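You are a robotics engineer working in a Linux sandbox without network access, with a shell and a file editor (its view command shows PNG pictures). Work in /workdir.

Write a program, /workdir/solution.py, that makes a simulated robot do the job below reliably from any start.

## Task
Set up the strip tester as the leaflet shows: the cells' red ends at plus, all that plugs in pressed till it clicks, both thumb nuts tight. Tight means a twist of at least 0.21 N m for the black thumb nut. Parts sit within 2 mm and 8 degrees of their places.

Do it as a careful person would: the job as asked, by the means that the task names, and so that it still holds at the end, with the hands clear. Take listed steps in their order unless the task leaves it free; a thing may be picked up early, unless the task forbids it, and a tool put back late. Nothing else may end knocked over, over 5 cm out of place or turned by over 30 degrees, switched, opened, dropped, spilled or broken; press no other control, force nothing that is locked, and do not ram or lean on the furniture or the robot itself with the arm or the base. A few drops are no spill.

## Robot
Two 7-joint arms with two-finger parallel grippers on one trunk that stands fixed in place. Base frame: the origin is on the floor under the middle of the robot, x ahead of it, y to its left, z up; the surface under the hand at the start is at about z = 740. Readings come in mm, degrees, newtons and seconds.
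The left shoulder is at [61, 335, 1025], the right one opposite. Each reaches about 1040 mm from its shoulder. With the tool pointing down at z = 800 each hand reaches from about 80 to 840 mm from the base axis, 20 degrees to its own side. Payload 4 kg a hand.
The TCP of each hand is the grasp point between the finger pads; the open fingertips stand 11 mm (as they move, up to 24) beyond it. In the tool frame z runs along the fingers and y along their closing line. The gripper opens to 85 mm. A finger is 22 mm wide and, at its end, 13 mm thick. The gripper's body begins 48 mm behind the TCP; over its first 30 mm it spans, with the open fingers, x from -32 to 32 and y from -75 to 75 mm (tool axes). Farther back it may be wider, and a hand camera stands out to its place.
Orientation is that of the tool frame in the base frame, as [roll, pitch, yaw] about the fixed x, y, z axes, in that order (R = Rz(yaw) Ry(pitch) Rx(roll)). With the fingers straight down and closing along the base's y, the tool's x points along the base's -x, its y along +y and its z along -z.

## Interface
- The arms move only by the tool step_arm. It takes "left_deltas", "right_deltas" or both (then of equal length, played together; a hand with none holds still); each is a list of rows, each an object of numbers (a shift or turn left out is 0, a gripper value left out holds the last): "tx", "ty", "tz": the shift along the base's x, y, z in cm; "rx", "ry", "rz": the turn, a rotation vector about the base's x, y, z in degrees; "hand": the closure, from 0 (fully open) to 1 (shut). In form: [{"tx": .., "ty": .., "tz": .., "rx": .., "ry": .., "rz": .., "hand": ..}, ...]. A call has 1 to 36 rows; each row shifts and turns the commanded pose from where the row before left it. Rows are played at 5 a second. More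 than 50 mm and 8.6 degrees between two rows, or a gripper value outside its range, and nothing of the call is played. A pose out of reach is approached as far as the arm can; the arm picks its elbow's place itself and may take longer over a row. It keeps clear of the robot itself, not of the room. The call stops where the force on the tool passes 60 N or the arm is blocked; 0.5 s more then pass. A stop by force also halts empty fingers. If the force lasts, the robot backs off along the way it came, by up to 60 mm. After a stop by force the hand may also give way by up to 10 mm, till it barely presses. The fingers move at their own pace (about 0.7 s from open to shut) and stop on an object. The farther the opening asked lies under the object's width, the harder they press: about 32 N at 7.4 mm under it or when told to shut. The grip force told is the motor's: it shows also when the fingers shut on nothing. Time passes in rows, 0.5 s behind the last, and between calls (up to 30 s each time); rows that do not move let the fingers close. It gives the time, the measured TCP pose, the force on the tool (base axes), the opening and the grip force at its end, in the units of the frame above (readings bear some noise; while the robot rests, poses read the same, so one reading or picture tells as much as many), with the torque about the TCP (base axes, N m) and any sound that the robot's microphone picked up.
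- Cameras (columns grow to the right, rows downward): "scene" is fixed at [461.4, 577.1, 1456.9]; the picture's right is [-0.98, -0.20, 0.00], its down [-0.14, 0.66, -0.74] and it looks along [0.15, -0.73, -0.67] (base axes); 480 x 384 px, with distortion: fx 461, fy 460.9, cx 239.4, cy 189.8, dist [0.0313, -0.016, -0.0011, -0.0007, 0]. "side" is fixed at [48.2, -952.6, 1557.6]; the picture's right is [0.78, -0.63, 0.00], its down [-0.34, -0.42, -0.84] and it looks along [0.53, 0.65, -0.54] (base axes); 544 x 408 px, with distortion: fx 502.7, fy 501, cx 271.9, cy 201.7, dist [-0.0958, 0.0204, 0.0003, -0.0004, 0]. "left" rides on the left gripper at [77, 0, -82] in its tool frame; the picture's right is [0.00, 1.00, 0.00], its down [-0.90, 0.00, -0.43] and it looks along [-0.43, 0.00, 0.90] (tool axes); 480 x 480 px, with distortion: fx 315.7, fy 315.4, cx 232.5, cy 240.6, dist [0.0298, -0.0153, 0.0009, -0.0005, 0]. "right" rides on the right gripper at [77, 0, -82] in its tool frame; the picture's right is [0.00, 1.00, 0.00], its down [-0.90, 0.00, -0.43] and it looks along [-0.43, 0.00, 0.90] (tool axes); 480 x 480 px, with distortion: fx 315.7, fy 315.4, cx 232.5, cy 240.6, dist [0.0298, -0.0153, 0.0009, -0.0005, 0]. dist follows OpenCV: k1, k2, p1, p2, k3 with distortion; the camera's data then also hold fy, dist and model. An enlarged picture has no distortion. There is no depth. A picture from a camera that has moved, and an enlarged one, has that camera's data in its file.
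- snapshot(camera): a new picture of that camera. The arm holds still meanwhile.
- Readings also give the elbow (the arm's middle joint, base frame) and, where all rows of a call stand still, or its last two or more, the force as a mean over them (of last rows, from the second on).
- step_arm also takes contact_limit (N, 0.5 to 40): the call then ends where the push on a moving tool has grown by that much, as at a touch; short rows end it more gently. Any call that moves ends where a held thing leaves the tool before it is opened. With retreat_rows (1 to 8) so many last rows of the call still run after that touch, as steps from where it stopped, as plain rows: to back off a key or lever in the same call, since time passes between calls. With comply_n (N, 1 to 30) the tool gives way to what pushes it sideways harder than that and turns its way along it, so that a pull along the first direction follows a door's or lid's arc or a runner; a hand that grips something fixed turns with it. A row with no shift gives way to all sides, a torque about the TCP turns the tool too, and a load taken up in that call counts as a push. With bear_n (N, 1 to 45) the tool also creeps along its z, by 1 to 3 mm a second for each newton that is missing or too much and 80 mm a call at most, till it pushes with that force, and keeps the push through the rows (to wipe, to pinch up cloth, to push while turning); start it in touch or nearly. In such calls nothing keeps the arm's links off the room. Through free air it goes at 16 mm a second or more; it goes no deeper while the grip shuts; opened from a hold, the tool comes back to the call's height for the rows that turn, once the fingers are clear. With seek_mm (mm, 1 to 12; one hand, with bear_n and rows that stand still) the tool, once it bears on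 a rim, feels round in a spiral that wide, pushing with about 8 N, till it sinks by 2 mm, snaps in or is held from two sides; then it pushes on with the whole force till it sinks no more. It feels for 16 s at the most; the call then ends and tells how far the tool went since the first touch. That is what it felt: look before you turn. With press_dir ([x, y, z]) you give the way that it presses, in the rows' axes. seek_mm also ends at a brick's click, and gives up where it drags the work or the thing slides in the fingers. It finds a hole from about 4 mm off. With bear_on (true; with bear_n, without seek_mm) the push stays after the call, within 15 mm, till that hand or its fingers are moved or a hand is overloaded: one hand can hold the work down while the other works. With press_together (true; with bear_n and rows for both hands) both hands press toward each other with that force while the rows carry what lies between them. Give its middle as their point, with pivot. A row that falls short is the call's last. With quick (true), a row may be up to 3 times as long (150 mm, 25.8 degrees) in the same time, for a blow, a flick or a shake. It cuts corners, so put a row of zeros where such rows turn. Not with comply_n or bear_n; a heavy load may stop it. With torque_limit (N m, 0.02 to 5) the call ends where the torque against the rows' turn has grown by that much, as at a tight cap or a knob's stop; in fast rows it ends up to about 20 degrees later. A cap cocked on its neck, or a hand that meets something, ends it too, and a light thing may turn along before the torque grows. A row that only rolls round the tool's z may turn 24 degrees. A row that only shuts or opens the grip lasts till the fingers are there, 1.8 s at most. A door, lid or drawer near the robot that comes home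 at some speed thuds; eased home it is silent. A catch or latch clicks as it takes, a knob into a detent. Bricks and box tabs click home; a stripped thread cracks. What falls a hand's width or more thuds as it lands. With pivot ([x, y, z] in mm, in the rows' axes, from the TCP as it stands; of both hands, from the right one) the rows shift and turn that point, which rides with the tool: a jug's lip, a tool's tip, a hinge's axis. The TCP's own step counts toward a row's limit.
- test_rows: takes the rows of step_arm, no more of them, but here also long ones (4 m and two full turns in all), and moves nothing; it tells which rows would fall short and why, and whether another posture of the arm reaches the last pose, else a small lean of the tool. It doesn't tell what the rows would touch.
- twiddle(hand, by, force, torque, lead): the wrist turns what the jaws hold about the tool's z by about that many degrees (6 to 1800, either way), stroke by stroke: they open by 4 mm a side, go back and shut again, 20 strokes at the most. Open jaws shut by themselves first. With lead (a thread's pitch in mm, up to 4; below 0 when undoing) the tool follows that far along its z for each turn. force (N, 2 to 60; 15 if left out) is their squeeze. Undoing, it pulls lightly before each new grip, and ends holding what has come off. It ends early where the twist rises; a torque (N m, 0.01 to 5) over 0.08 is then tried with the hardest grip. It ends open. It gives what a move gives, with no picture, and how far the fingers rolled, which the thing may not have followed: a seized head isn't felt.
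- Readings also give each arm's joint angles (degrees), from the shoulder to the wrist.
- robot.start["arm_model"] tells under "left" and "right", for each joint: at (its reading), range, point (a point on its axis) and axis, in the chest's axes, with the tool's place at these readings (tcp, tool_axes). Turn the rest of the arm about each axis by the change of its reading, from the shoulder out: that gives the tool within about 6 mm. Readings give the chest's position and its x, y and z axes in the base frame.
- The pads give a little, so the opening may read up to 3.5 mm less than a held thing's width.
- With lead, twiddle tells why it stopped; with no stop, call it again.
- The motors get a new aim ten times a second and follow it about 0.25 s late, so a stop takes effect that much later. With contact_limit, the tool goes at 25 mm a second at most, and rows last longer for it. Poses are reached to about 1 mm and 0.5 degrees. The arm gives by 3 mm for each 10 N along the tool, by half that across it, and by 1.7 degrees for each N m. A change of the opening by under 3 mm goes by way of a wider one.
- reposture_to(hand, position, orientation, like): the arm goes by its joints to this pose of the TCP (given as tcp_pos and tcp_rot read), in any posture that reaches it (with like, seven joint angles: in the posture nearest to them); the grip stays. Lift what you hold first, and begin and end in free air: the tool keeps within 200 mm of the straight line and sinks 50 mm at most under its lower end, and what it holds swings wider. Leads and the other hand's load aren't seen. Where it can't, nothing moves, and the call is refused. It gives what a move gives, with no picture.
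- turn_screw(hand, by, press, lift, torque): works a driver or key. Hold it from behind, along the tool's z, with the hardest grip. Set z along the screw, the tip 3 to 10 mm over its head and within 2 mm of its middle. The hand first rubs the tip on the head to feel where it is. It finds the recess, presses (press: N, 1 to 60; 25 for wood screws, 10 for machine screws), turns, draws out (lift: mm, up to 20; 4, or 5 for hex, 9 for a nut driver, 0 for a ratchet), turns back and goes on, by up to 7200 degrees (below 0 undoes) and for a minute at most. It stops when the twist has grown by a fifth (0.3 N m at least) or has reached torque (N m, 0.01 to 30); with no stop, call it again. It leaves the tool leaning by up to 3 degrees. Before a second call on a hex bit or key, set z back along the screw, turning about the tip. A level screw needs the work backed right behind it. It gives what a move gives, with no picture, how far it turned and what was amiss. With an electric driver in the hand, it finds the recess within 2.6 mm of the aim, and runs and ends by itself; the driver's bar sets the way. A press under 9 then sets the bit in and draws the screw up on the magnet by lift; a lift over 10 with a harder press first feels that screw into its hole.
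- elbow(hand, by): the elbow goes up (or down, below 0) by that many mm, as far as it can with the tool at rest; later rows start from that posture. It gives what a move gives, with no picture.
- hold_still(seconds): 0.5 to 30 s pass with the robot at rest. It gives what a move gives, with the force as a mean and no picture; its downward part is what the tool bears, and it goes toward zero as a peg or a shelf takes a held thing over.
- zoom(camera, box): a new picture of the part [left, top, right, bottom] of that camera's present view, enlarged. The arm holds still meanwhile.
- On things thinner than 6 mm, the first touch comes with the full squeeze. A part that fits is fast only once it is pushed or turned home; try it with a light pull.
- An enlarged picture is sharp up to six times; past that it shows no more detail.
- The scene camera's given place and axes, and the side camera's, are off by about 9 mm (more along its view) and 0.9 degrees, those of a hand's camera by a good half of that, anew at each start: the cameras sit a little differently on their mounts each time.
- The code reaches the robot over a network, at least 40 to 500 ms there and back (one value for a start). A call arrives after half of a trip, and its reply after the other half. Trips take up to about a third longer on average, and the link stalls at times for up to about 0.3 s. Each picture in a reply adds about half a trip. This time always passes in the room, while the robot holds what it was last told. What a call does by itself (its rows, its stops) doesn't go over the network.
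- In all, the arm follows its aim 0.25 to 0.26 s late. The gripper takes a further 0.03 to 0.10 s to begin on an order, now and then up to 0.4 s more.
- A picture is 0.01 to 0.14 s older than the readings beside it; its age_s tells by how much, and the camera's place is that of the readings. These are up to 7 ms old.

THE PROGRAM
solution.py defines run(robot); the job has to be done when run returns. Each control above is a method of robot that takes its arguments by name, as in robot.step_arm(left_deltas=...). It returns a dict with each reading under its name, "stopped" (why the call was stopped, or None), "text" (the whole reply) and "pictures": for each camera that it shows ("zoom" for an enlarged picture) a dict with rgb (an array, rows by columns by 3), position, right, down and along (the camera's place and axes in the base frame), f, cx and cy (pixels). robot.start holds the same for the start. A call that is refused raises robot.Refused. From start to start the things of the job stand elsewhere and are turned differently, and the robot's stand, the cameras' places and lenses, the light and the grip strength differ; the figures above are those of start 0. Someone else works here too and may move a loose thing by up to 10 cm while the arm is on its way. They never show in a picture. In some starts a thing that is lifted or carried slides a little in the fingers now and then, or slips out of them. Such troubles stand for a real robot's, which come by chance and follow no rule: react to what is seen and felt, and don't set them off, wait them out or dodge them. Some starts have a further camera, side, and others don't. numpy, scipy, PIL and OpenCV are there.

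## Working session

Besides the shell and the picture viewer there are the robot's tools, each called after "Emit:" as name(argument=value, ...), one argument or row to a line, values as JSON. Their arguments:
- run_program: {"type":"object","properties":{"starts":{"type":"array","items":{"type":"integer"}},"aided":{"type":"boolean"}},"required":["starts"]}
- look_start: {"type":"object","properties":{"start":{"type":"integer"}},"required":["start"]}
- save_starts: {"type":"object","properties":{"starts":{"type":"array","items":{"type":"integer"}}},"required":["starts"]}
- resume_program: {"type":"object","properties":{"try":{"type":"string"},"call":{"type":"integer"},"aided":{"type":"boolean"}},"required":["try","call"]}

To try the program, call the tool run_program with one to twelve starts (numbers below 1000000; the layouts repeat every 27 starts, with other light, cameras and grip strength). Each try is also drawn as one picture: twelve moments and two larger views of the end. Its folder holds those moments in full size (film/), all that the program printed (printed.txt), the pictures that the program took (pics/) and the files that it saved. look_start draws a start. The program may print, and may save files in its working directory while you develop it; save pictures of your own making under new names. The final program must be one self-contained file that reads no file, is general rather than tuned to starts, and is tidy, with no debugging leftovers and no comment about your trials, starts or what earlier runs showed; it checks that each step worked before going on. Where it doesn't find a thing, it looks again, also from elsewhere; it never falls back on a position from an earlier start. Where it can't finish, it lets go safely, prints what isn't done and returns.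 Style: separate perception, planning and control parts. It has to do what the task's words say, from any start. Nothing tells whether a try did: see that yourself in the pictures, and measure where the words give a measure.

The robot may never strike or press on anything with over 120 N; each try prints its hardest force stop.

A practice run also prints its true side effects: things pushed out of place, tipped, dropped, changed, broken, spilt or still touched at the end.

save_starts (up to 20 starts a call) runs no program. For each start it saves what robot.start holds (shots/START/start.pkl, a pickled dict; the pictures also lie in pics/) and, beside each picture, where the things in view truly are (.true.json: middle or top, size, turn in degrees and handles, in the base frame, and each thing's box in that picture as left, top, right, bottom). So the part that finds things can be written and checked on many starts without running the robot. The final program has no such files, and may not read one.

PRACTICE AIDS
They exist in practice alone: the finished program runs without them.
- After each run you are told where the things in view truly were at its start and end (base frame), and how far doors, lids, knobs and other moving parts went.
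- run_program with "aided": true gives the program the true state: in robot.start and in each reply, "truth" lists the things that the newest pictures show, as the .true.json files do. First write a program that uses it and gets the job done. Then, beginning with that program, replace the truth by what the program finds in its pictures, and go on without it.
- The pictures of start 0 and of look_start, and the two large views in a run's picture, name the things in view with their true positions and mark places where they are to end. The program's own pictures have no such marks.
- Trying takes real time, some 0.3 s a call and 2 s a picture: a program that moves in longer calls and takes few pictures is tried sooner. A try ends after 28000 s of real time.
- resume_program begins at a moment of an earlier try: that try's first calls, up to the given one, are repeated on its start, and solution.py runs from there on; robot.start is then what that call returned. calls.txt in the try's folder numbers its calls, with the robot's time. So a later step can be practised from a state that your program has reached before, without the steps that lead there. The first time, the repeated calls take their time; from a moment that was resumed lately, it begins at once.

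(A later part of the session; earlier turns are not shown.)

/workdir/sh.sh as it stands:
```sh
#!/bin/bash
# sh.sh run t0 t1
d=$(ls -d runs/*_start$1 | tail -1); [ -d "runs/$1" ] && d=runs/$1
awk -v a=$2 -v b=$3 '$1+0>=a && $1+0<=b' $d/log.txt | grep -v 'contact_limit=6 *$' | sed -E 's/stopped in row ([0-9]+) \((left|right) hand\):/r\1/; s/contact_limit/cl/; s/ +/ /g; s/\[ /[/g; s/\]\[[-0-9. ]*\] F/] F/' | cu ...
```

View /workdir/v/a.png

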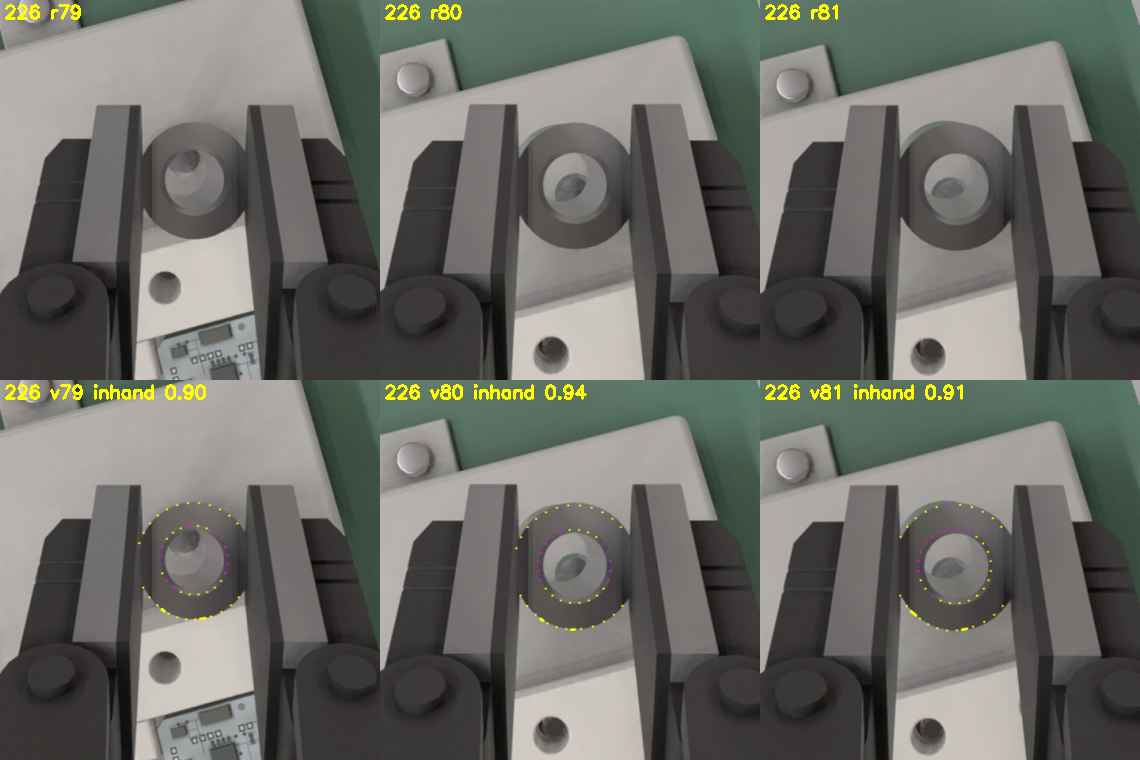

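```bash
cd /workdir && ./sh.sh 222 440 500 230 | head -40; echo; ./sh.sh 229 785 850 230 | head -50
```

```text
 443.2 . slide R 4 [510.6 -251.3 869.0] y105 l[0 0] e [-0.5 -0.5 -0.6] 0.4 F [0.0 -0.2 -0.1] T [3 -1 0] w17.1/26 sw21 cl=4 
 449.4 . lower R 27 [511.4 -251.4 808.3] y105 l[0 0] e [0.3 -0.6 2.7] 0.3 F [-0.4 -1.5 2.0] T [4 1 3] w17.1/28 sw21 cl=4 
 449.4 insert -> True
 451.4 . release R 4 [510.5 -251.0 821.3] y105 l[0 -1] e [-0.8 0.1 -0.4] 0.4 F [-0.1 0.3 -0.4] T [-1 -1 -2] w36.3/0 sw21 
 454.2 . travel R 8 [511.1 -250.5 892.3] y105 l[0 0] e [0.0 0.1 -1.3] 0.4 F [0.4 -0.8 0.7] T [2 0 1] w36.3/0 sw21 36,33,39,98,-23,57,-64 
 454.2 ~ sight spacer sleeve v47 s0.96 c1.00 [-0.1 -0.1 0.0][0.0 0.0 0.0]
 454.2 plan#10 2.3s
 454.2 TAKE <move 0.7 R <spacer sleeve [262.9 -216.5 756.5] t0 h-1 s0.65> pick [262.8 -216.5 778.3] y179 l[-20 1] w18 to [509.5 -35.9 790.5] fit>
 461.2 . travel R 13 [283.1 -214.9 860.2] y179 l[-20 0] e [-0.3 2.2 0.5] 0.3 F [-0.2 -0.5 -0.1] T [2 -2 2] w36.3/0 sw6 31,24,16,122,-15,55,-6 
 461.2 ~ sight spacer sleeve v48 s0.98 c1.00 [0.5 0.1 -0.0][-0.0 0.0 1.2]
 463.8 . travel R 4 [263.3 -217.0 803.9] y180 l[-20 0] e [-0.1 -0.6 0.6] 0.2 F [0.9 -1.0 -0.3] T [-2 -2 -1] w36.3/0 sw6 30,31,13,128,-19,43,-1 
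 465.8 . slide R 6 [262.5 -217.0 777.9] y180 l[-20 0] e [-0.9 -0.6 -0.4] 0.3 F [0.6 0.1 -0.2] T [-1 -2 1] w36.3/0 sw6 cl=5 
 467.3 . take R 1 [263.0 -216.8 778.3] y180 l[-20 0] e [-0.0 -0.1 0.1] 0.4 F [-0.3 -0.4 -0.8] T [0 -2 1] w18.2/26 sw5 
 468.7 . slide R 3 [262.6 -217.0 784.1] y180 l[-20 0] e [-0.4 -0.3 -0.1] 0.2 F [-0.9 -0.5 -0.1] T [2 2 5] w18.2/27 sw5 cl=12 
 470.2 . slide R 3 [263.4 -217.0 807.0] y180 l[-20 0] e [0.5 -0.2 0.8] 0.2 F [0.8 0.1 0.7] T [0 2 1] w18.2/27 sw6 
 470.2 take -> <spacer sleeve [7.8 -0.2 20.3] t160 h0 s0.98>
 470.2 FIT R <spacer sleeve [7.8 -0.2 20.3] t160 h0 s0.98> [509.5 -35.9 790.5]
 475.3 . travel R 18 [509.4 -35.0 887.6] y90 l[0 20] e [-0.1 0.4 0.3] 0.2 F [0.3 -0.4 -0.5] T [3 3 2] w18.2/27 sw18 42,37,31,94,-46,56,-81 
 475.3 ~ inhand spacer sleeve v49 s0.96 [-0.0 -0.2 0.1][-0.1 -0.4 0.0]
 475.3 INSERT R <spacer sleeve [7.8 -0.2 20.4] t160 h0 s0.96> [509.3 -35.3 812.4] [509.5 -35.9 790.5]
 477.5 . slide R 4 [509.2 -35.9 872.8] y90 l[0 20] e [-0.1 -0.6 -0.6] 0.2 F [1.1 0.1 1.2] T [0 1 0] w18.2/26 sw19 cl=4 
 480.8 . lower R 27 [509.2 -35.7 851.8] y90 l[0 20] e [-0.1 -0.4 42.4] 0.2 F [0.3 -0.8 -0.7] T [-1 0 -2] w18.2/27 sw18 cl=4 STOP:r12 TOUCH
 482.5 . slide R 32 [509.3 -35.6 852.3] y90 l[0 20] e [0.1 0.1 47.9] 0.1 F [0.4 -1.3 0.7] T [2 0 -1] w18.2/27 sw19 cl=7 STOP:r4 TOUCH
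 482.5 insert -> False
 484.9 . slide R 8 [509.4 -35.2 888.4] y90 l[0 19] e [0.1 0.1 1.0] 0.3 F [-0.8 0.2 -0.2] T [-3 -5 -2] w18.2/27 sw18 
 486.5 . travel R 2 [509.6 -35.4 887.7] y90 l[0 19] e [0.1 -0.1 0.3] 0.4 F [0.6 -0.5 -0.7] T [1 0 0] w18.2/27 sw18 43,37,32,94,-46,56,-80 
 486.5 ~ inhand spacer sleeve v50 s0.95 [-0.0 -0.2 0.1][-0.0 0.0 0.0]
 486.5 INSERT R <spacer sleeve [7.8 -0.2 20.5] t160 h0 s0.95> [509.4 -35.4 812.4] [509.5 -35.9 790.5]
 488.7 . slide R 4 [509.3 -35.0 873.8] y90 l[0 20] e [-0.1 0.4 0.4] 0.1 F [0.3 0.6 -0.1] T [2 2 0] w18.2/27 sw18 cl=4 
 490.6 . lower R 27 [510.1 -35.5 867.9] y90 l[0 20] e [0.7 -0.1 58.5] 0.1 F [-0.3 0.3 0.9] T [-6 1 -2] w18.2/27 sw18 cl=4 STOP:r5 TOUCH
 496.4 . seek R 3 [509.5 -36.5 811.9] y90 l[0 20] e [-0.6 -1.0 -56.0] 0.3 F [-0.7 -0.1 0.6] T [-3 0 -1] w18.2/27 sw17 bear_n=10 seek_mm=4 STOP:r3 it sank and bears again, or is held from two sides; the commanded pose is now t
 496.4 insert -> True
 498.4 . release R 4 [509.9 -36.1 826.7] y90 l[0 20] e [0.4 0.4 -0.2] 0.1 F [-1.0 0.7 0.5] T [-1 3 2] w36.0/0 sw17 

 786.5 . release R 4 [629.5 48.3 817.3] y-90 l[1 -1] e [-1.0 -0.7 -2.9] 0.0 F [0.3 -0.1 -0.3] T [-1 -3 0] w32.0/0 sw31 
 789.2 . travel R 5 [632.4 51.4 890.3] y-90 l[0 -1] e [1.1 -0.3 -1.3] 0.3 F [0.0 0.2 0.2] T [3 -4 1] w32.0/0 sw31 28,66,-30,27,28,91,48 
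 789.2 ~ sight cell v66 s0.94 c1.00 [-0.0 -0.1 0.0][0.0 -0.0 0.1]
 789.2 plan#16 2.0s
 789.2 TAKE <move 2.8 R <cell [700.2 -234.9 747.6] t8 h131 s0.57> pick [700.1 -230.4 770.0] y132 l[0 -11] w14 to [631.4 115.4 784.0] fit>
 798.5 . travel R 25 [699.5 -217.3 855.2] y132 l[0 -12] e [-0.3 1.3 1.3] 0.2 F [0.9 -0.5 0.1] T [-2 0 0] w27.0/0 sw4 14,59,-3,47,14,78,-67 
 798.5 ~ sight cell v67 s0.81 c1.00 [-0.1 0.9 0.0][-0.0 -0.0 0.1]
 800.3 . travel R 4 [704.3 -226.1 797.0] y132 l[0 -12] e [1.9 1.2 2.2] 0.2 F [0.1 -0.6 -0.5] T [-1 1 3] w27.0/0 sw5 13,63,-5,50,16,71,-68 
 802.1 . slide R 6 [699.8 -232.3 768.2] y132 l[0 -11] e [-0.2 -2.8 -1.8] 0.3 F [-0.4 -0.4 -0.4] T [1 -1 -1] w27.0/0 sw6 cl=5 
 803.1 . slide R 2 [700.1 -227.5 770.8] y132 l[0 -11] e [0.1 2.0 0.8] 0.3 F [-0.3 0.5 -0.4] T [2 3 -1] w27.0/0 sw6 cl=5 
 803.9 . slide R 1 [700.1 -227.7 770.8] y132 l[0 -11] e [0.1 1.8 0.8] 0.3 F [-0.3 0.2 -0.7] T [-1 -1 2] w27.0/0 sw6 cl=5 
 804.6 . slide R 1 [700.0 -229.1 770.5] y132 l[0 -11] e [-0.0 0.4 0.5] 0.3 F [0.8 -0.7 0.1] T [-5 1 0] w27.0/0 sw6 cl=5 
 805.6 . take R 1 [700.1 -229.1 770.6] y132 l[0 -11] e [0.1 0.2 0.4] 0.4 F [-0.2 0.7 0.1] T [-3 -1 1] w14.4/32 sw5 
 806.8 . slide R 3 [699.3 -228.8 776.3] y132 l[0 -11] e [-0.7 0.4 -0.1] 0.4 F [0.3 0.5 0.0] T [-2 -4 0] w14.4/32 sw5 cl=12 
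 808.0 . slide R 3 [699.2 -229.0 798.1] y132 l[0 -11] e [-0.5 0.1 -0.2] 0.1 F [-0.5 -0.5 0.0] T [0 -1 2] w14.4/31 sw5 
 808.0 take -> <cell [0.2 0.1 23.5] t170 h180 s0.81>
 808.0 FIT R <cell [0.2 0.1 23.5] t170 h180 s0.81> [631.4 115.4 784.0]
 815.5 . travel R 31 [632.5 112.0 836.5] y-90 l[0 10] e [1.1 0.8 -0.9] 0.2 F [-0.9 0.1 -0.5] T [2 -2 -2] w14.4/32 sw40 25,70,-40,33,31,77,45 
 815.5 ~ inhand cell v68 s0.60 [0.1 -0.1 0.0][0.0 -0.6 -0.1]
 815.5 INSERT R <cell [0.4 -0.1 23.6] t170 h180 s0.60> [631.5 110.9 807.1] [631.4 115.4 784.0]
 817.8 . slide R 4 [631.6 111.8 822.5] y-90 l[0 10] e [0.1 0.9 0.4] 0.1 F [0.5 0.4 0.4] T [0 -3 0] w14.4/32 sw40 cl=4 
 819.5 . lower R 10 [631.6 108.8 817.0] y-90 l[0 10] e [0.1 -2.1 15.9] 0.2 F [-0.7 -1.0 1.2] T [2 0 -2] w14.1/32 sw39 cl=4 STOP:r5 TOUCH
 822.2 . seek R 3 [631.2 107.8 808.8] y-89 l[0 11] e [-0.4 -1.0 -8.2] 0.8 F [-0.3 -0.5 0.8] T [-3 -2 -3] w14.1/32 sw41 bear_n=10 seek_mm=4 STOP:r3 it sank and bears again, or is held from two sides; the commanded pose is now t
 824.2 . slide R 7 [631.2 107.9 808.7] y-89 l[0 11] e [0.0 0.1 9.6] 0.1 F [-3.7 -3.8 13.8] T [-17 9 9] w14.1/32 sw39 cl=16 
 824.2 insert -> False
 826.2 . slide R 7 [631.0 110.4 831.0] y-90 l[0 10] e [-0.5 -0.5 -5.1] 0.2 F [-0.4 0.5 -1.0] T [-2 4 -1] w14.1/32 sw40 
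 827.5 . travel R 2 [631.6 111.5 837.1] y-90 l[0 10] e [0.2 0.6 -0.3] 0.4 F [-0.7 0.3 0.1] T [-3 -3 1] w14.1/31 sw39 24,69,-40,36,30,75,45 
 827.5 ~ inhand cell v69 s0.84 [-0.7 0.1 4.6][-0.0 1.9 0.1]
 829.6 . travel R 2 [630.8 110.9 842.0] y-90 l[0 8] e [-0.5 -0.7 -0.2] 0.2 F [0.8 -0.1 0.0] T [2 3 -4] w14.1/32 sw37 26,70,-39,32,30,79,45 
 829.6 ~ inhand cell v70 s0.98 [2.2 -0.0 -3.5][0.0 6.1 -0.0]
 829.6 INSERT R <cell [1.9 0.1 24.6] t178 h-180 s0.98> [631.3 112.6 808.5] [631.4 115.4 784.0]
 832.3 . slide R 5 [630.7 112.4 823.0] y-90 l[0 2] e [-0.6 -0.2 -0.5] 0.2 F [0.2 -1.4 -0.6] T [3 1 1] w14.1/32 sw38 cl=4 
 834.4 . lower R 10 [632.0 111.4 812.7] y-90 l[0 2] e [0.7 -1.2 10.2] 0.3 F [-1.1 -3.2 0.1] T [0 4 3] w14.1/32 sw38 cl=4 STOP:r8 TOUCH
 837.1 . seek R 3 [631.0 111.0 807.3] y-90 l[0 3] e [-1.2 -0.9 -5.4] 0.8 F [0.5 -0.7 0.8] T [2 1 -1] w14.1/32 sw37 bear_n=10 seek_mm=4 STOP:r3 it sank and bears again, or is held from two sides; the commanded pose is now t HEARD:s
 838.8 . slide R 5 [631.1 111.0 807.3] y-90 l[0 3] e [0.1 0.0 4.0] 0.0 F [-2.9 -4.6 5.5] T [-3 6 5] w14.1/32 sw37 cl=8 
 838.8 insert -> True
 840.5 . release R 4 [631.0 111.1 821.1] y-90 l[0 3] e [0.3 0.5 0.2] 0.1 F [0.0 0.0 0.8] T [0 -3 -3] w31.9/0 sw37 
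 843.3 . travel R 5 [626.5 105.8 895.2] y-90 l[0 2] e [3.1 1.6 1.7] 0.2 F [0.9 0.7 0.3] T [-3 0 -1] w31.9/0 sw36 33,71,-34,15,31,95,48 
 843.3 ~ sight cell v71 s0.99 c1.00 [-0.1 -0.3 0.0][-0.0 -0.0 0.3]
 843.3 plan#17 1.8s
 843.3 TAKE <move 0.2 R <fuse [450.3 16.3 752.3] t0 h40 s0.68> pick [450.3 16.3 778.8] y-50 l[0 0] w24 to [631.3 -4.1 775.0] fit>
 848.2 . travel R 7 [448.2 16.1 860.7] y-50 l[0 0] e [-2.1 -0.2 -3.1] 0.2 F [0.4 0.5 0.4] T [-1 2 5] w41.9/0 sw34 17,48,-45,85,36,62,61 
 848.2 ~ sight fuse v72 s0.99 c1.00 [0.2 -0.0 0.0][-0.0 -0.0 0.4]
```

```bash
cd /workdir && export OMP_NUM_THREADS=1 OPENBLAS_NUM_THREADS=1 && cat st_ins.py; for r in 023 024 025; do python3 st_ins.py $r | grep -E "plate|sleeve" | awk '{print}' | cut -c1-200 | head -30; done
```

```text
import glob,re,sys,collections
import numpy as np
rows=[]
for d in sorted(glob.glob('runs/0[12]*_start*')):
    n=int(d[5:8])
    if n<int(sys.argv[1]): continue
    try: L=open(d+'/log.txt').read().splitlines()
    except: continue
    ih=[];cur=None
    for l in L:
        if ' TAKE ' in l: ih=[]
        m=re.search(r'~ inhand (.*) v(\d+) s([\d.]+) \[(.*?)\]\[(.*?)\]',l)
        if m: ih.append((int(m[2]),float(m[3]),np.array(m[4].split(),float),np.array(m[5].split(),float)))
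        m=re.search(r' INSERT (\w) <(.*?) \[',l)
        if m: cur=dict(d=d[5:],t=float(l[:6]),kind=m[2],ih=list(ih),seek=None,low=[],pop=0,sw=0);ih=[]
        if cur:
            if 'HEARD:pop' in l: cur['pop']+=1
            m=re.search(r'\. (lower|seek) .*? e \[(.*?)\].*sw(\d+)',l)
            if m:
                if m[1]=='lower': cur['low'].append(np.array(m[2].split(),float));cur['sw']=int(m[3])
                else: cur['seek']=(np.array(m[2].split(),float),int(m[3]),'STOP' in l)
            m=re.search(r'insert -> (\w+)',l)
            if m: cur['ok']=m[1]=='True';rows.append(cur);cur=None
C=collections.defaultdict(lambda:np.zeros(5,int))
for r in rows:
    if '216' in r['d']: continue
    C[r['kind']]+=[1,r['seek'] is not None,r['seek'] is not None and r['ok'],not r['ok'],r['pop']>0]
print('n seek seekok fail pop')
for k,v in C.items(): print(k,v)
if len(sys.argv)>2:
  for r in rows:
    if '216' in r['d']: continue
    big=[i for i in r['ih'] if np.linalg.norm(i[2])>1.8 or np.abs(i[3]).max()>3]
    if (sys.argv[2]=='s' and (r['seek'] or not r['ok'])) or (sys.argv[2]=='b' and big):
        print(r['d'][:3],r['d'][9:],int(r['t']),r['kind'][-6:],'OK' if r['ok'] else 'FAIL','pop'*r['pop'],' '.join(f"v{i[0]} {i[1]:.2f}({i[2][0]:.1f},{i[2][2]:.1f},{i[3][1]:.0f}d)" for i in r['ih']),'low',' '.join(f'{e[2]-3:.1f}' for e in r['low']),'sw',r['sw'],'seek' if r['seek'] else '',*(r['seek'] or []))
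spacer sleeve [59 10  8  5  0]
press plate [29  5  4  3  0]
spacer sleeve [51  7  5  5  0]
press plate [25  4  3  3  0]
spacer sleeve [27  5  3  3  0]
press plate [12  1  1  0  0]
```

```bash
cd /workdir && export OMP_NUM_THREADS=1 OPENBLAS_NUM_THREADS=1 && python3 st_ins.py 23 s | grep -E " plate|sleeve" | cut -c1-220; python3 st_ins.py 25 s | cut -c1-200 | grep -v "^025 243"
```

```text
spacer sleeve [59 10  8  5  0]
press plate [29  5  4  3  0]
023 181 659 sleeve OK  v58 0.83(0.9,-0.1,-0d) low 55.0 sw 20 seek [ -0.1   0.4 -55.1] 19 True
023 181 718  plate OK  v61 0.91(0.1,-0.1,-0d) low 23.4 sw 15 seek [ -0.6   3.  -23.8] 13 True
023 185 719 sleeve OK  v65 0.88(0.1,-0.1,-0d) low 55.3 sw 14 seek [ -0.8  -0.8 -55.4] 15 True
023 185 762 sleeve OK  v68 0.96(0.5,-0.3,-1d) low 55.8 sw 13 seek [ -0.2  -2.3 -55.5] 9 True
024 198 658 sleeve OK  v73 0.90(0.4,-0.3,-1d) low 55.4 sw 9 seek [ -0.5   0.9 -55.3] 8 True
024 201 507  plate FAIL  v57 0.87(0.3,1.0,-0d) low 22.7 sw 17 seek [ -0.4  -3.6 -11.7] 18 True
024 201 522  plate OK  v58 0.76(-0.5,-0.1,2d) low 21.7 sw 15 seek [ -1.   -1.  -22.6] 14 True
024 203 954  plate OK  v125 0.81(0.2,-0.4,-0d) low 23.9 sw 14 seek [  0.7   2.7 -24.2] 14 True
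024 204 519 sleeve FAIL  v62 0.23(0.2,0.1,-0d) low 40.2 sw 14 
024 204 591 sleeve OK  v69 0.27(-0.0,-0.0,-0d) low 55.4 sw 31 seek [ -0.3   0.1 -55.5] 29 True
024 204 624 sleeve FAIL  v72 0.34(-0.1,-0.1,0d) low 40.4 sw 30 
024 206 581  plate FAIL  v69 0.92(-1.2,3.6,-1d) v70 0.91(0.0,0.0,-0d) low 4.7 sw 26 
024 206 593  plate FAIL  v71 0.98(-0.3,0.8,0d) low 3.8 sw 26 
025 218 541 sleeve OK  v60 0.97(-0.1,0.2,-0d) low 55.7 sw 19 seek [ -0.6  -1.4 -56.3] 18 True
025 218 573  plate OK  v63 0.84(0.0,-0.2,-0d) low 21.4 sw 12 seek [ -0.7   0.1 -23.6] 10 False
025 222 475 sleeve FAIL  v49 0.96(-0.0,0.1,-0d) low 39.4 sw 18 
025 222 486 sleeve OK  v50 0.95(-0.0,0.1,0d) low 55.5 sw 18 seek [ -0.6  -1.  -56. ] 17 True
025 226 717 sleeve FAIL  v79 0.90(-6.0,9.3,169d) v80 0.94(-1.2,1.4,0d) low 55.2 sw 3 seek [ -1.1  -3.6 -14.5] 5 True
025 226 731 sleeve FAIL  v81 0.91(0.2,0.1,-0d) low 55.5 sw 5 seek [ -0.2  -4.5 -14.5] 6 True
025 233 546 sleeve OK  v69 0.94(0.4,0.2,-0d) low 55.0 sw 13 seek [ -1.1   0.6 -55.3] 14 True
n seek seekok fail pop
probe block [88 49 33 16  0]
end stop [24  6  6  0  1]
sample strip [12  0  0  0  0]
spacer sleeve [27  5  3  3  0]
press plate [12  1  1  0  0]
thumb nut [24  7  7  0  0]
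cell [24 24 23  1  0]
fuse [11 11 11  0  0]
relay [11 11 11  0  0]
green lamp [11  2  2  0  0]
red lamp [11  3  3  0  0]
025 217 149  block OK  v25 0.99(0.2,0.2,0d) low 7.3 sw 5 seek [ 0.1  0.1 -4.6] 9 True
025 217 205  block OK  v31 0.99(-0.0,0.1,0d) low 8.1 sw 15 seek [ 1.2  0.7 -4.9] 14 True
025 217 235  block OK  v34 0.98(0.1,-0.0,-0d) low 7.8 sw 24 seek [-0.4 -0.7 -4.6] 22 True
025 217 473 mb nut OK  v55 0.98(0.3,0.3,-1d) low 6.8 sw 21 seek [-0.7  0.8 -7.9] 22 False
025 217 863 cell OK  v63 1.00(0.1,1.1,4d) low 8.3 sw 6 seek [-0.4 -0.1 -3.6] 6 True
025 217 898 cell OK  v66 0.99(0.3,0.2,2d) low 7.0 sw 7 seek [-0.3  0.  -4.1] 7 True
025 217 929 fuse OK  v69 0.94(0.3,1.3,-1d) low 6.7 sw 10 seek [ 1.2  0.1 -3.9] 9 True
025 217 964 relay OK  v72 0.96(0.2,0.9,-0d) low 7.5 sw 32 seek [-1.1 -1.2 -2.7] 31 True
025 217 1039 d lamp OK  v78 1.00(0.3,0.1,-0d) low 7.9 sw 11 seek [-0.6 -0.4 -5. ] 13 True
025 218 154  block OK  v25 0.91(0.2,0.5,-1d) low 6.8 sw 7 seek [ 0.1 -0.7 -4.4] 6 True
025 218 181  block OK  v28 0.97(0.1,0.1,-1d) low 7.3 sw 6 seek [-0.3 -0.4 -4.8] 3 True
025 218 541 sleeve OK  v60 0.97(-0.1,0.2,-0d) low 55.7 sw 19 seek [ -0.6  -1.4 -56.3] 18 True
025 218 573  plate OK  v63 0.84(0.0,-0.2,-0d) low 21.4 sw 12 seek [ -0.7   0.1 -23.6] 10 False
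025 218 619 mb nut OK  v66 0.78(-0.1,-0.1,0d) low 7.1 sw 14 seek [ 1.2 -1.1 -7.9] 14 False
025 218 964 cell OK  v74 0.94(0.3,0.2,1d) low 7.4 sw 35 seek [-0.3 -0.3 -4.5] 36 True
025 218 1017 cell OK  v82 0.98(-0.2,-0.1,-0d) low 8.5 sw 30 seek [ 0.4 -0.1 -3.5] 31 True
025 218 1047 fuse OK  v85 0.97(-0.4,2.3,0d) low 6.6 sw 41 seek [-1.5 -0.3 -5.5] 41 True
025 218 1078 relay OK  v88 0.87(0.5,-0.4,-1d) low 9.0 sw 38 seek [ 1.3  1.2 -5. ] 37 True
025 218 1119 n lamp OK  v91 0.97(0.9,0.3,-2d) low 7.9 sw 4 seek [-0.2 -1.2 -5. ] 5 True
025 218 1147 d lamp OK  v94 1.00(0.6,0.2,-1d) low 8.9 sw 2 seek [-1.9 -1.7 -6.2] 2 True
025 221 127  block OK  v22 0.96(-1.1,1.0,-3d) low 5.9 sw 6 seek [ 0.5  0.6 -3.9] 6 True
025 221 212  block OK  v31 0.96(0.0,-0.0,0d) low 7.6 sw 10 seek [-0.5  0.6 -4.9] 10 True
025 221 728 cell OK  v63 0.94(-0.1,-0.2,-0d) low 8.8 sw 36 seek [-0.1  0.  -4.7] 36 True
025 221 786 cell OK  v71 0.86(0.0,-0.0,1d) low 14.2 sw 35 seek [ -1.1  -1.2 -10.5] 35 True
025 221 821 fuse OK  v74 0.95(0.1,0.1,-1d) low 8.4 sw 0 seek [-1.7  0.5 -5.2] 0 True
025 221 853 relay OK  v77 0.87(0.2,0.4,0d) low 8.0 sw 2 seek [-2.   0.7 -4.9] 1 True
025 221 924 d lamp OK  v83 0.97(0.6,0.2,-1d) low 7.5 sw 27 seek [-0.2 -0.2 -4.7] 28 True
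025 222 124  block OK  v19 0.97(0.1,0.6,0d) low 7.8 sw 9 seek [-0.9 -0.4 -5.3] 10 True
025 222 155  block OK  v22 0.97(0.4,0.0,-2d) low 8.1 sw 10 seek [-1.   0.5 -5. ] 9 True
025 222 185  block OK  v25 0.99(0.4,0.1,-1d) low 8.1 sw 14 seek [-0.9  0.1 -5. ] 14 True
025 222 216  block OK  v28 0.97(0.4,0.1,-2d) low 8.3 sw 12 seek [-0.6  0.8 -5. ] 12 True
025 222 289  block OK  v34 0.90(0.3,0.6,-1d) low 8.3 sw 21 seek [-1.5  0.3 -6.3] 21 True
025 222 328 d stop OK  v37 0.88(-0.1,0.5,-1d) low 8.9 sw 29 seek [-1.3 -1.8 -9.4] 27 False
025 222 376 d stop OK  v40 0.92(0.0,0.4,0d) low 9.4 sw 28 seek [-1.5 -1.5 -9.9] 28 True
025 222 475 sleeve FAIL  v49 0.96(-0.0,0.1,-0d) low 39.4 sw 18 
025 222 486 sleeve OK  v50 0.95(-0.0,0.1,0d) low 55.5 sw 18 seek [ -0.6  -1.  -56. ] 17 True
025 222 862 cell OK  v69 0.98(0.1,0.2,1d) low 8.8 sw 22 seek [-0.4 -0.3 -3.7] 22 True
025 222 893 cell OK  v72 0.99(-0.1,1.9,1d) low 6.6 sw 23 seek [-0.3 -0.5 -4.6] 23 True
025 222 998 fuse OK  v84 0.93(-0.1,0.5,1d) low 6.9 sw 12 seek [-0.1  0.4 -4. ] 13 True
025 222 1028 relay OK  v87 1.00(0.4,-0.2,-2d) low 8.1 sw 8 seek [-0.2  0.3 -4. ] 8 True
025 223 103  block OK  v19 0.93(-0.0,-0.2,-0d) low 8.5 sw 11 seek [-1.5  0.6 -5.4] 10 True
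025 223 133  block OK  v22 0.94(0.1,-0.1,-1d) low 8.0 sw 8 seek [-0.4  0.4 -4.8] 8 True
025 223 163  block OK  v25 0.94(-0.1,0.2,-2d) low 8.3 sw 7 seek [-1.1  0.5 -5.4] 8 True
025 223 198  block OK  v28 0.87(0.1,-0.2,-1d) low 8.1 sw 4 seek [-0.7 -0.3 -5.1] 5 True
025 223 259  block OK  v34 0.95(0.2,0.1,-0d) low 7.6 sw 43 seek [ 0.1 -0.4 -4.7] 44 True
025 223 587 mb nut OK  v64 0.91(-0.0,0.2,-1d) low 6.9 sw 1 seek [-1.1  0.3 -8.3] 2 False
025 223 893 cell OK  v72 0.92(0.2,0.1,1d) low 7.6 sw 8 seek [-0.6 -0.3 -4.2] 8 True
025 223 927 cell OK  v75 1.00(0.4,0.3,1d) low 8.6 sw 4 seek [-0.2 -0.5 -5.8] 5 True
025 223 958 fuse OK  v78 0.92(0.1,0.2,0d) low 7.9 sw 10 seek [ 0.3  0.1 -5.5] 10 True
025 223 989 relay OK  v81 1.00(0.3,-0.1,-1d) low 8.2 sw 6 seek [-0.6 -0.7 -4.1] 5 True
025 226 131  block OK  v22 0.69(0.1,0.1,0d) low 7.7 sw 20 seek [-0.3 -0.2 -4.7] 20 True
025 226 170  block OK  v25 0.91(0.5,0.7,-2d) low 6.2 sw 4 seek [-0.1 -0.5 -4.1] 1 True
025 226 214  block OK  v28 0.88(0.5,0.6,-1d) low 7.8 sw 2 seek [ 0.5  0.5 -5.7] 4 True
025 226 372 d stop OK  v41 0.99(0.4,0.5,0d) low 10.0 sw 31 seek [-2.   1.  -9.8] 31 False
025 226 537 d stop OK pop v57 1.00(0.4,0.5,-1d) low 9.7 sw 27 seek [-3.   2.3 -9.7] 28 True
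025 226 717 sleeve FAIL  v79 0.90(-6.0,9.3,169d) v80 0.94(-1.2,1.4,0d) low 55.2 sw 3 seek [ -1.1  -3.6 -14.5] 5 True
025 226 731 sleeve FAIL  v81 0.91(0.2,0.1,-0d) low 55.5 sw 5 seek [ -0.2  -4.5 -14.5] 6 True
025 226 1216 cell OK  v101 0.98(-0.1,1.9,1d) low 6.6 sw 38 seek [-0.8 -0.2 -5.2] 38 True
025 226 1246 cell OK  v104 0.94(-0.5,1.5,1d) low 7.5 sw 42 seek [-1.  -0.2 -5.8] 41 True
025 226 1278 fuse OK  v107 0.93(0.1,2.5,-0d) low 6.0 sw 2 seek [-2.  -0.4 -5.2] 1 True
025 226 1311 relay OK  v110 0.88(0.1,1.6,-0d) low 8.7 sw 36 seek [ 0.2  0.6 -5. ] 35 True
025 229 93  block OK  v19 0.97(0.4,0.2,0d) low 7.8 sw 6 seek [-0.7 -0.4 -5.1] 6 True
025 229 125  block OK  v22 0.99(0.4,0.4,1d) low 8.7 sw 34 seek [-1.9 -0.7 -6.1] 33 True
025 229 158  block OK  v25 0.99(0.5,0.4,0d) low 8.6 sw 33 seek [-1.6 -0.9 -5.8] 33 True
025 229 211  block OK  v31 0.97(0.1,0.0,-1d) low 7.6 sw 33 seek [-0.2 -0.2 -4.8] 34 True
025 229 775 cell OK  v65 0.98(0.1,0.3,1d) low 8.3 sw 31 seek [-0.4 -0.3 -5.4] 29 True
025 229 815 cell FAIL  v68 0.60(0.1,0.0,-1d) low 12.9 sw 39 seek [-0.4 -1.  -8.2] 41 True
025 229 829 cell OK  v69 0.84(-0.7,4.6,2d) v70 0.98(2.2,-3.5,6d) low 7.2 sw 38 seek [-1.2 -0.9 -5.4] 37 True
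025 229 858 fuse OK  v73 0.91(0.1,0.9,0d) low 8.0 sw 30 seek [-2.2 -0.3 -6. ] 30 True
025 229 891 relay OK  v76 1.00(0.4,0.1,-0d) low 8.6 sw 7 seek [-0.3 -0.4 -4.8] 8 True
025 229 945 n lamp OK  v79 1.00(0.6,0.3,-1d) low 8.8 sw 18 seek [-0.1 -1.6 -5.8] 18 True
025 230 138  block OK  v22 0.99(-0.0,0.1,0d) low 7.5 sw 19 seek [ 0.9 -0.1 -4.8] 21 True
025 230 280 d stop OK  v38 0.92(-0.0,0.0,-1d) low 9.3 sw 31 seek [-1.4 -0.3 -9.5] 32 True
025 230 317 d stop OK  v41 1.00(0.7,0.3,-1d) low 9.3 sw 11 seek [-0.1  0.  -9.3] 10 True
025 230 486 mb nut OK  v56 0.84(-0.6,-0.6,0d) low 5.9 sw 3 seek [-0.9  0.  -7.6] 1 True
025 230 673 mb nut OK  v60 1.00(0.3,0.3,-1d) low 6.4 sw 2 seek [-1.3  0.3 -8. ] 4 False
025 230 841 cell OK  v64 1.00(-0.1,1.8,1d) low 6.5 sw 27 seek [-0.3  0.  -4.4] 27 True
025 230 871 cell OK  v67 0.94(0.2,-0.0,-1d) low 7.8 sw 27 seek [ 0.  -0.1 -4.2] 27 True
025 230 899 fuse OK  v70 0.93(-0.1,-2.4,1d) low 10.9 sw 28 seek [-1.5  0.4 -5.5] 27 True
025 230 929 relay OK  v73 0.99(0.4,-0.1,-1d) low 9.1 sw 27 seek [-0.1 -0.3 -5. ] 28 True
025 232 113  block OK  v19 0.96(-0.2,1.0,0d) low 6.8 sw 5 seek [ 0.8 -0.6 -5. ] 7 True
025 232 144  block OK  v22 0.93(0.4,0.3,-2d) low 7.8 sw 8 seek [-0.3  0.2 -5.1] 7 True
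025 232 772 cell OK  v63 0.92(0.3,0.2,1d) low 8.7 sw 28 seek [ 0.1  0.1 -5. ] 28 True
025 232 813 cell OK  v66 1.00(-0.2,1.6,2d) low 6.5 sw 12 seek [-0.2  0.1 -4.4] 12 True
025 232 847 fuse OK  v69 0.92(-0.1,1.8,0d) low 7.0 sw 20 seek [-1.5 -0.1 -5.4] 20 True
025 232 886 relay OK  v72 0.90(0.3,1.2,-0d) low 7.4 sw 13 seek [-0.3 -0.2 -5. ] 13 True
025 233 152  block OK  v25 0.97(0.1,-0.0,-1d) low 8.2 sw 19 seek [-1.1  0.1 -5.5] 25 True
025 233 432  block OK  v57 0.95(0.3,0.1,-1d) low 6.5 sw 16 seek [-0.4  0.  -3.6] 16 True
025 233 546 sleeve OK  v69 0.94(0.4,0.2,-0d) low 55.0 sw 13 seek [ -1.1   0.6 -55.3] 14 True
025 233 1054 cell OK  v96 1.00(0.2,0.7,1d) low 8.1 sw 29 seek [ 0.1  0.1 -5.2] 28 True
025 233 1087 cell OK  v99 0.93(0.4,-3.1,0d) v100 0.90(-0.1,-0.6,-1d) low 11.6 sw 34 seek [-0.2  0.1 -4. ] 34 True
025 233 1115 fuse OK  v103 0.92(0.0,-0.1,-1d) low 8.6 sw 25 seek [-1.3  0.  -5.2] 24 True
025 233 1148 relay OK  v106 1.00(0.2,1.1,0d) low 7.5 sw 24 seek [-2.1 -0.2 -4.8] 23 True
025 240 418 mb nut OK  v56 0.77(0.0,-0.1,-0d) low 7.5 sw 6 seek [-1.4  0.5 -8.1] 7 True
025 240 550 mb nut OK  v60 0.64(0.3,0.2,-0d) low 7.1 sw 31 seek [ 0.  -1.2 -7.9] 31 True
025 240 701 cell OK  v64 0.94(-0.1,-0.1,-1d) low 12.7 sw 10 seek [-0.2 -0.9 -8.5] 11 True
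025 240 792 cell OK  v72 0.99(-0.0,2.1,1d) low 12.8 sw 2 seek [ -0.2  -1.4 -10.9] 2 True
025 240 824 fuse OK  v75 0.96(-0.1,1.6,-0d) low 6.3 sw 9 seek [ 0.  -0.1 -3.9] 9 True
025 240 878 relay OK  v83 0.74(0.2,0.1,0d) low 8.1 sw 15 seek [-1.  -1.  -4.4] 15 True
```

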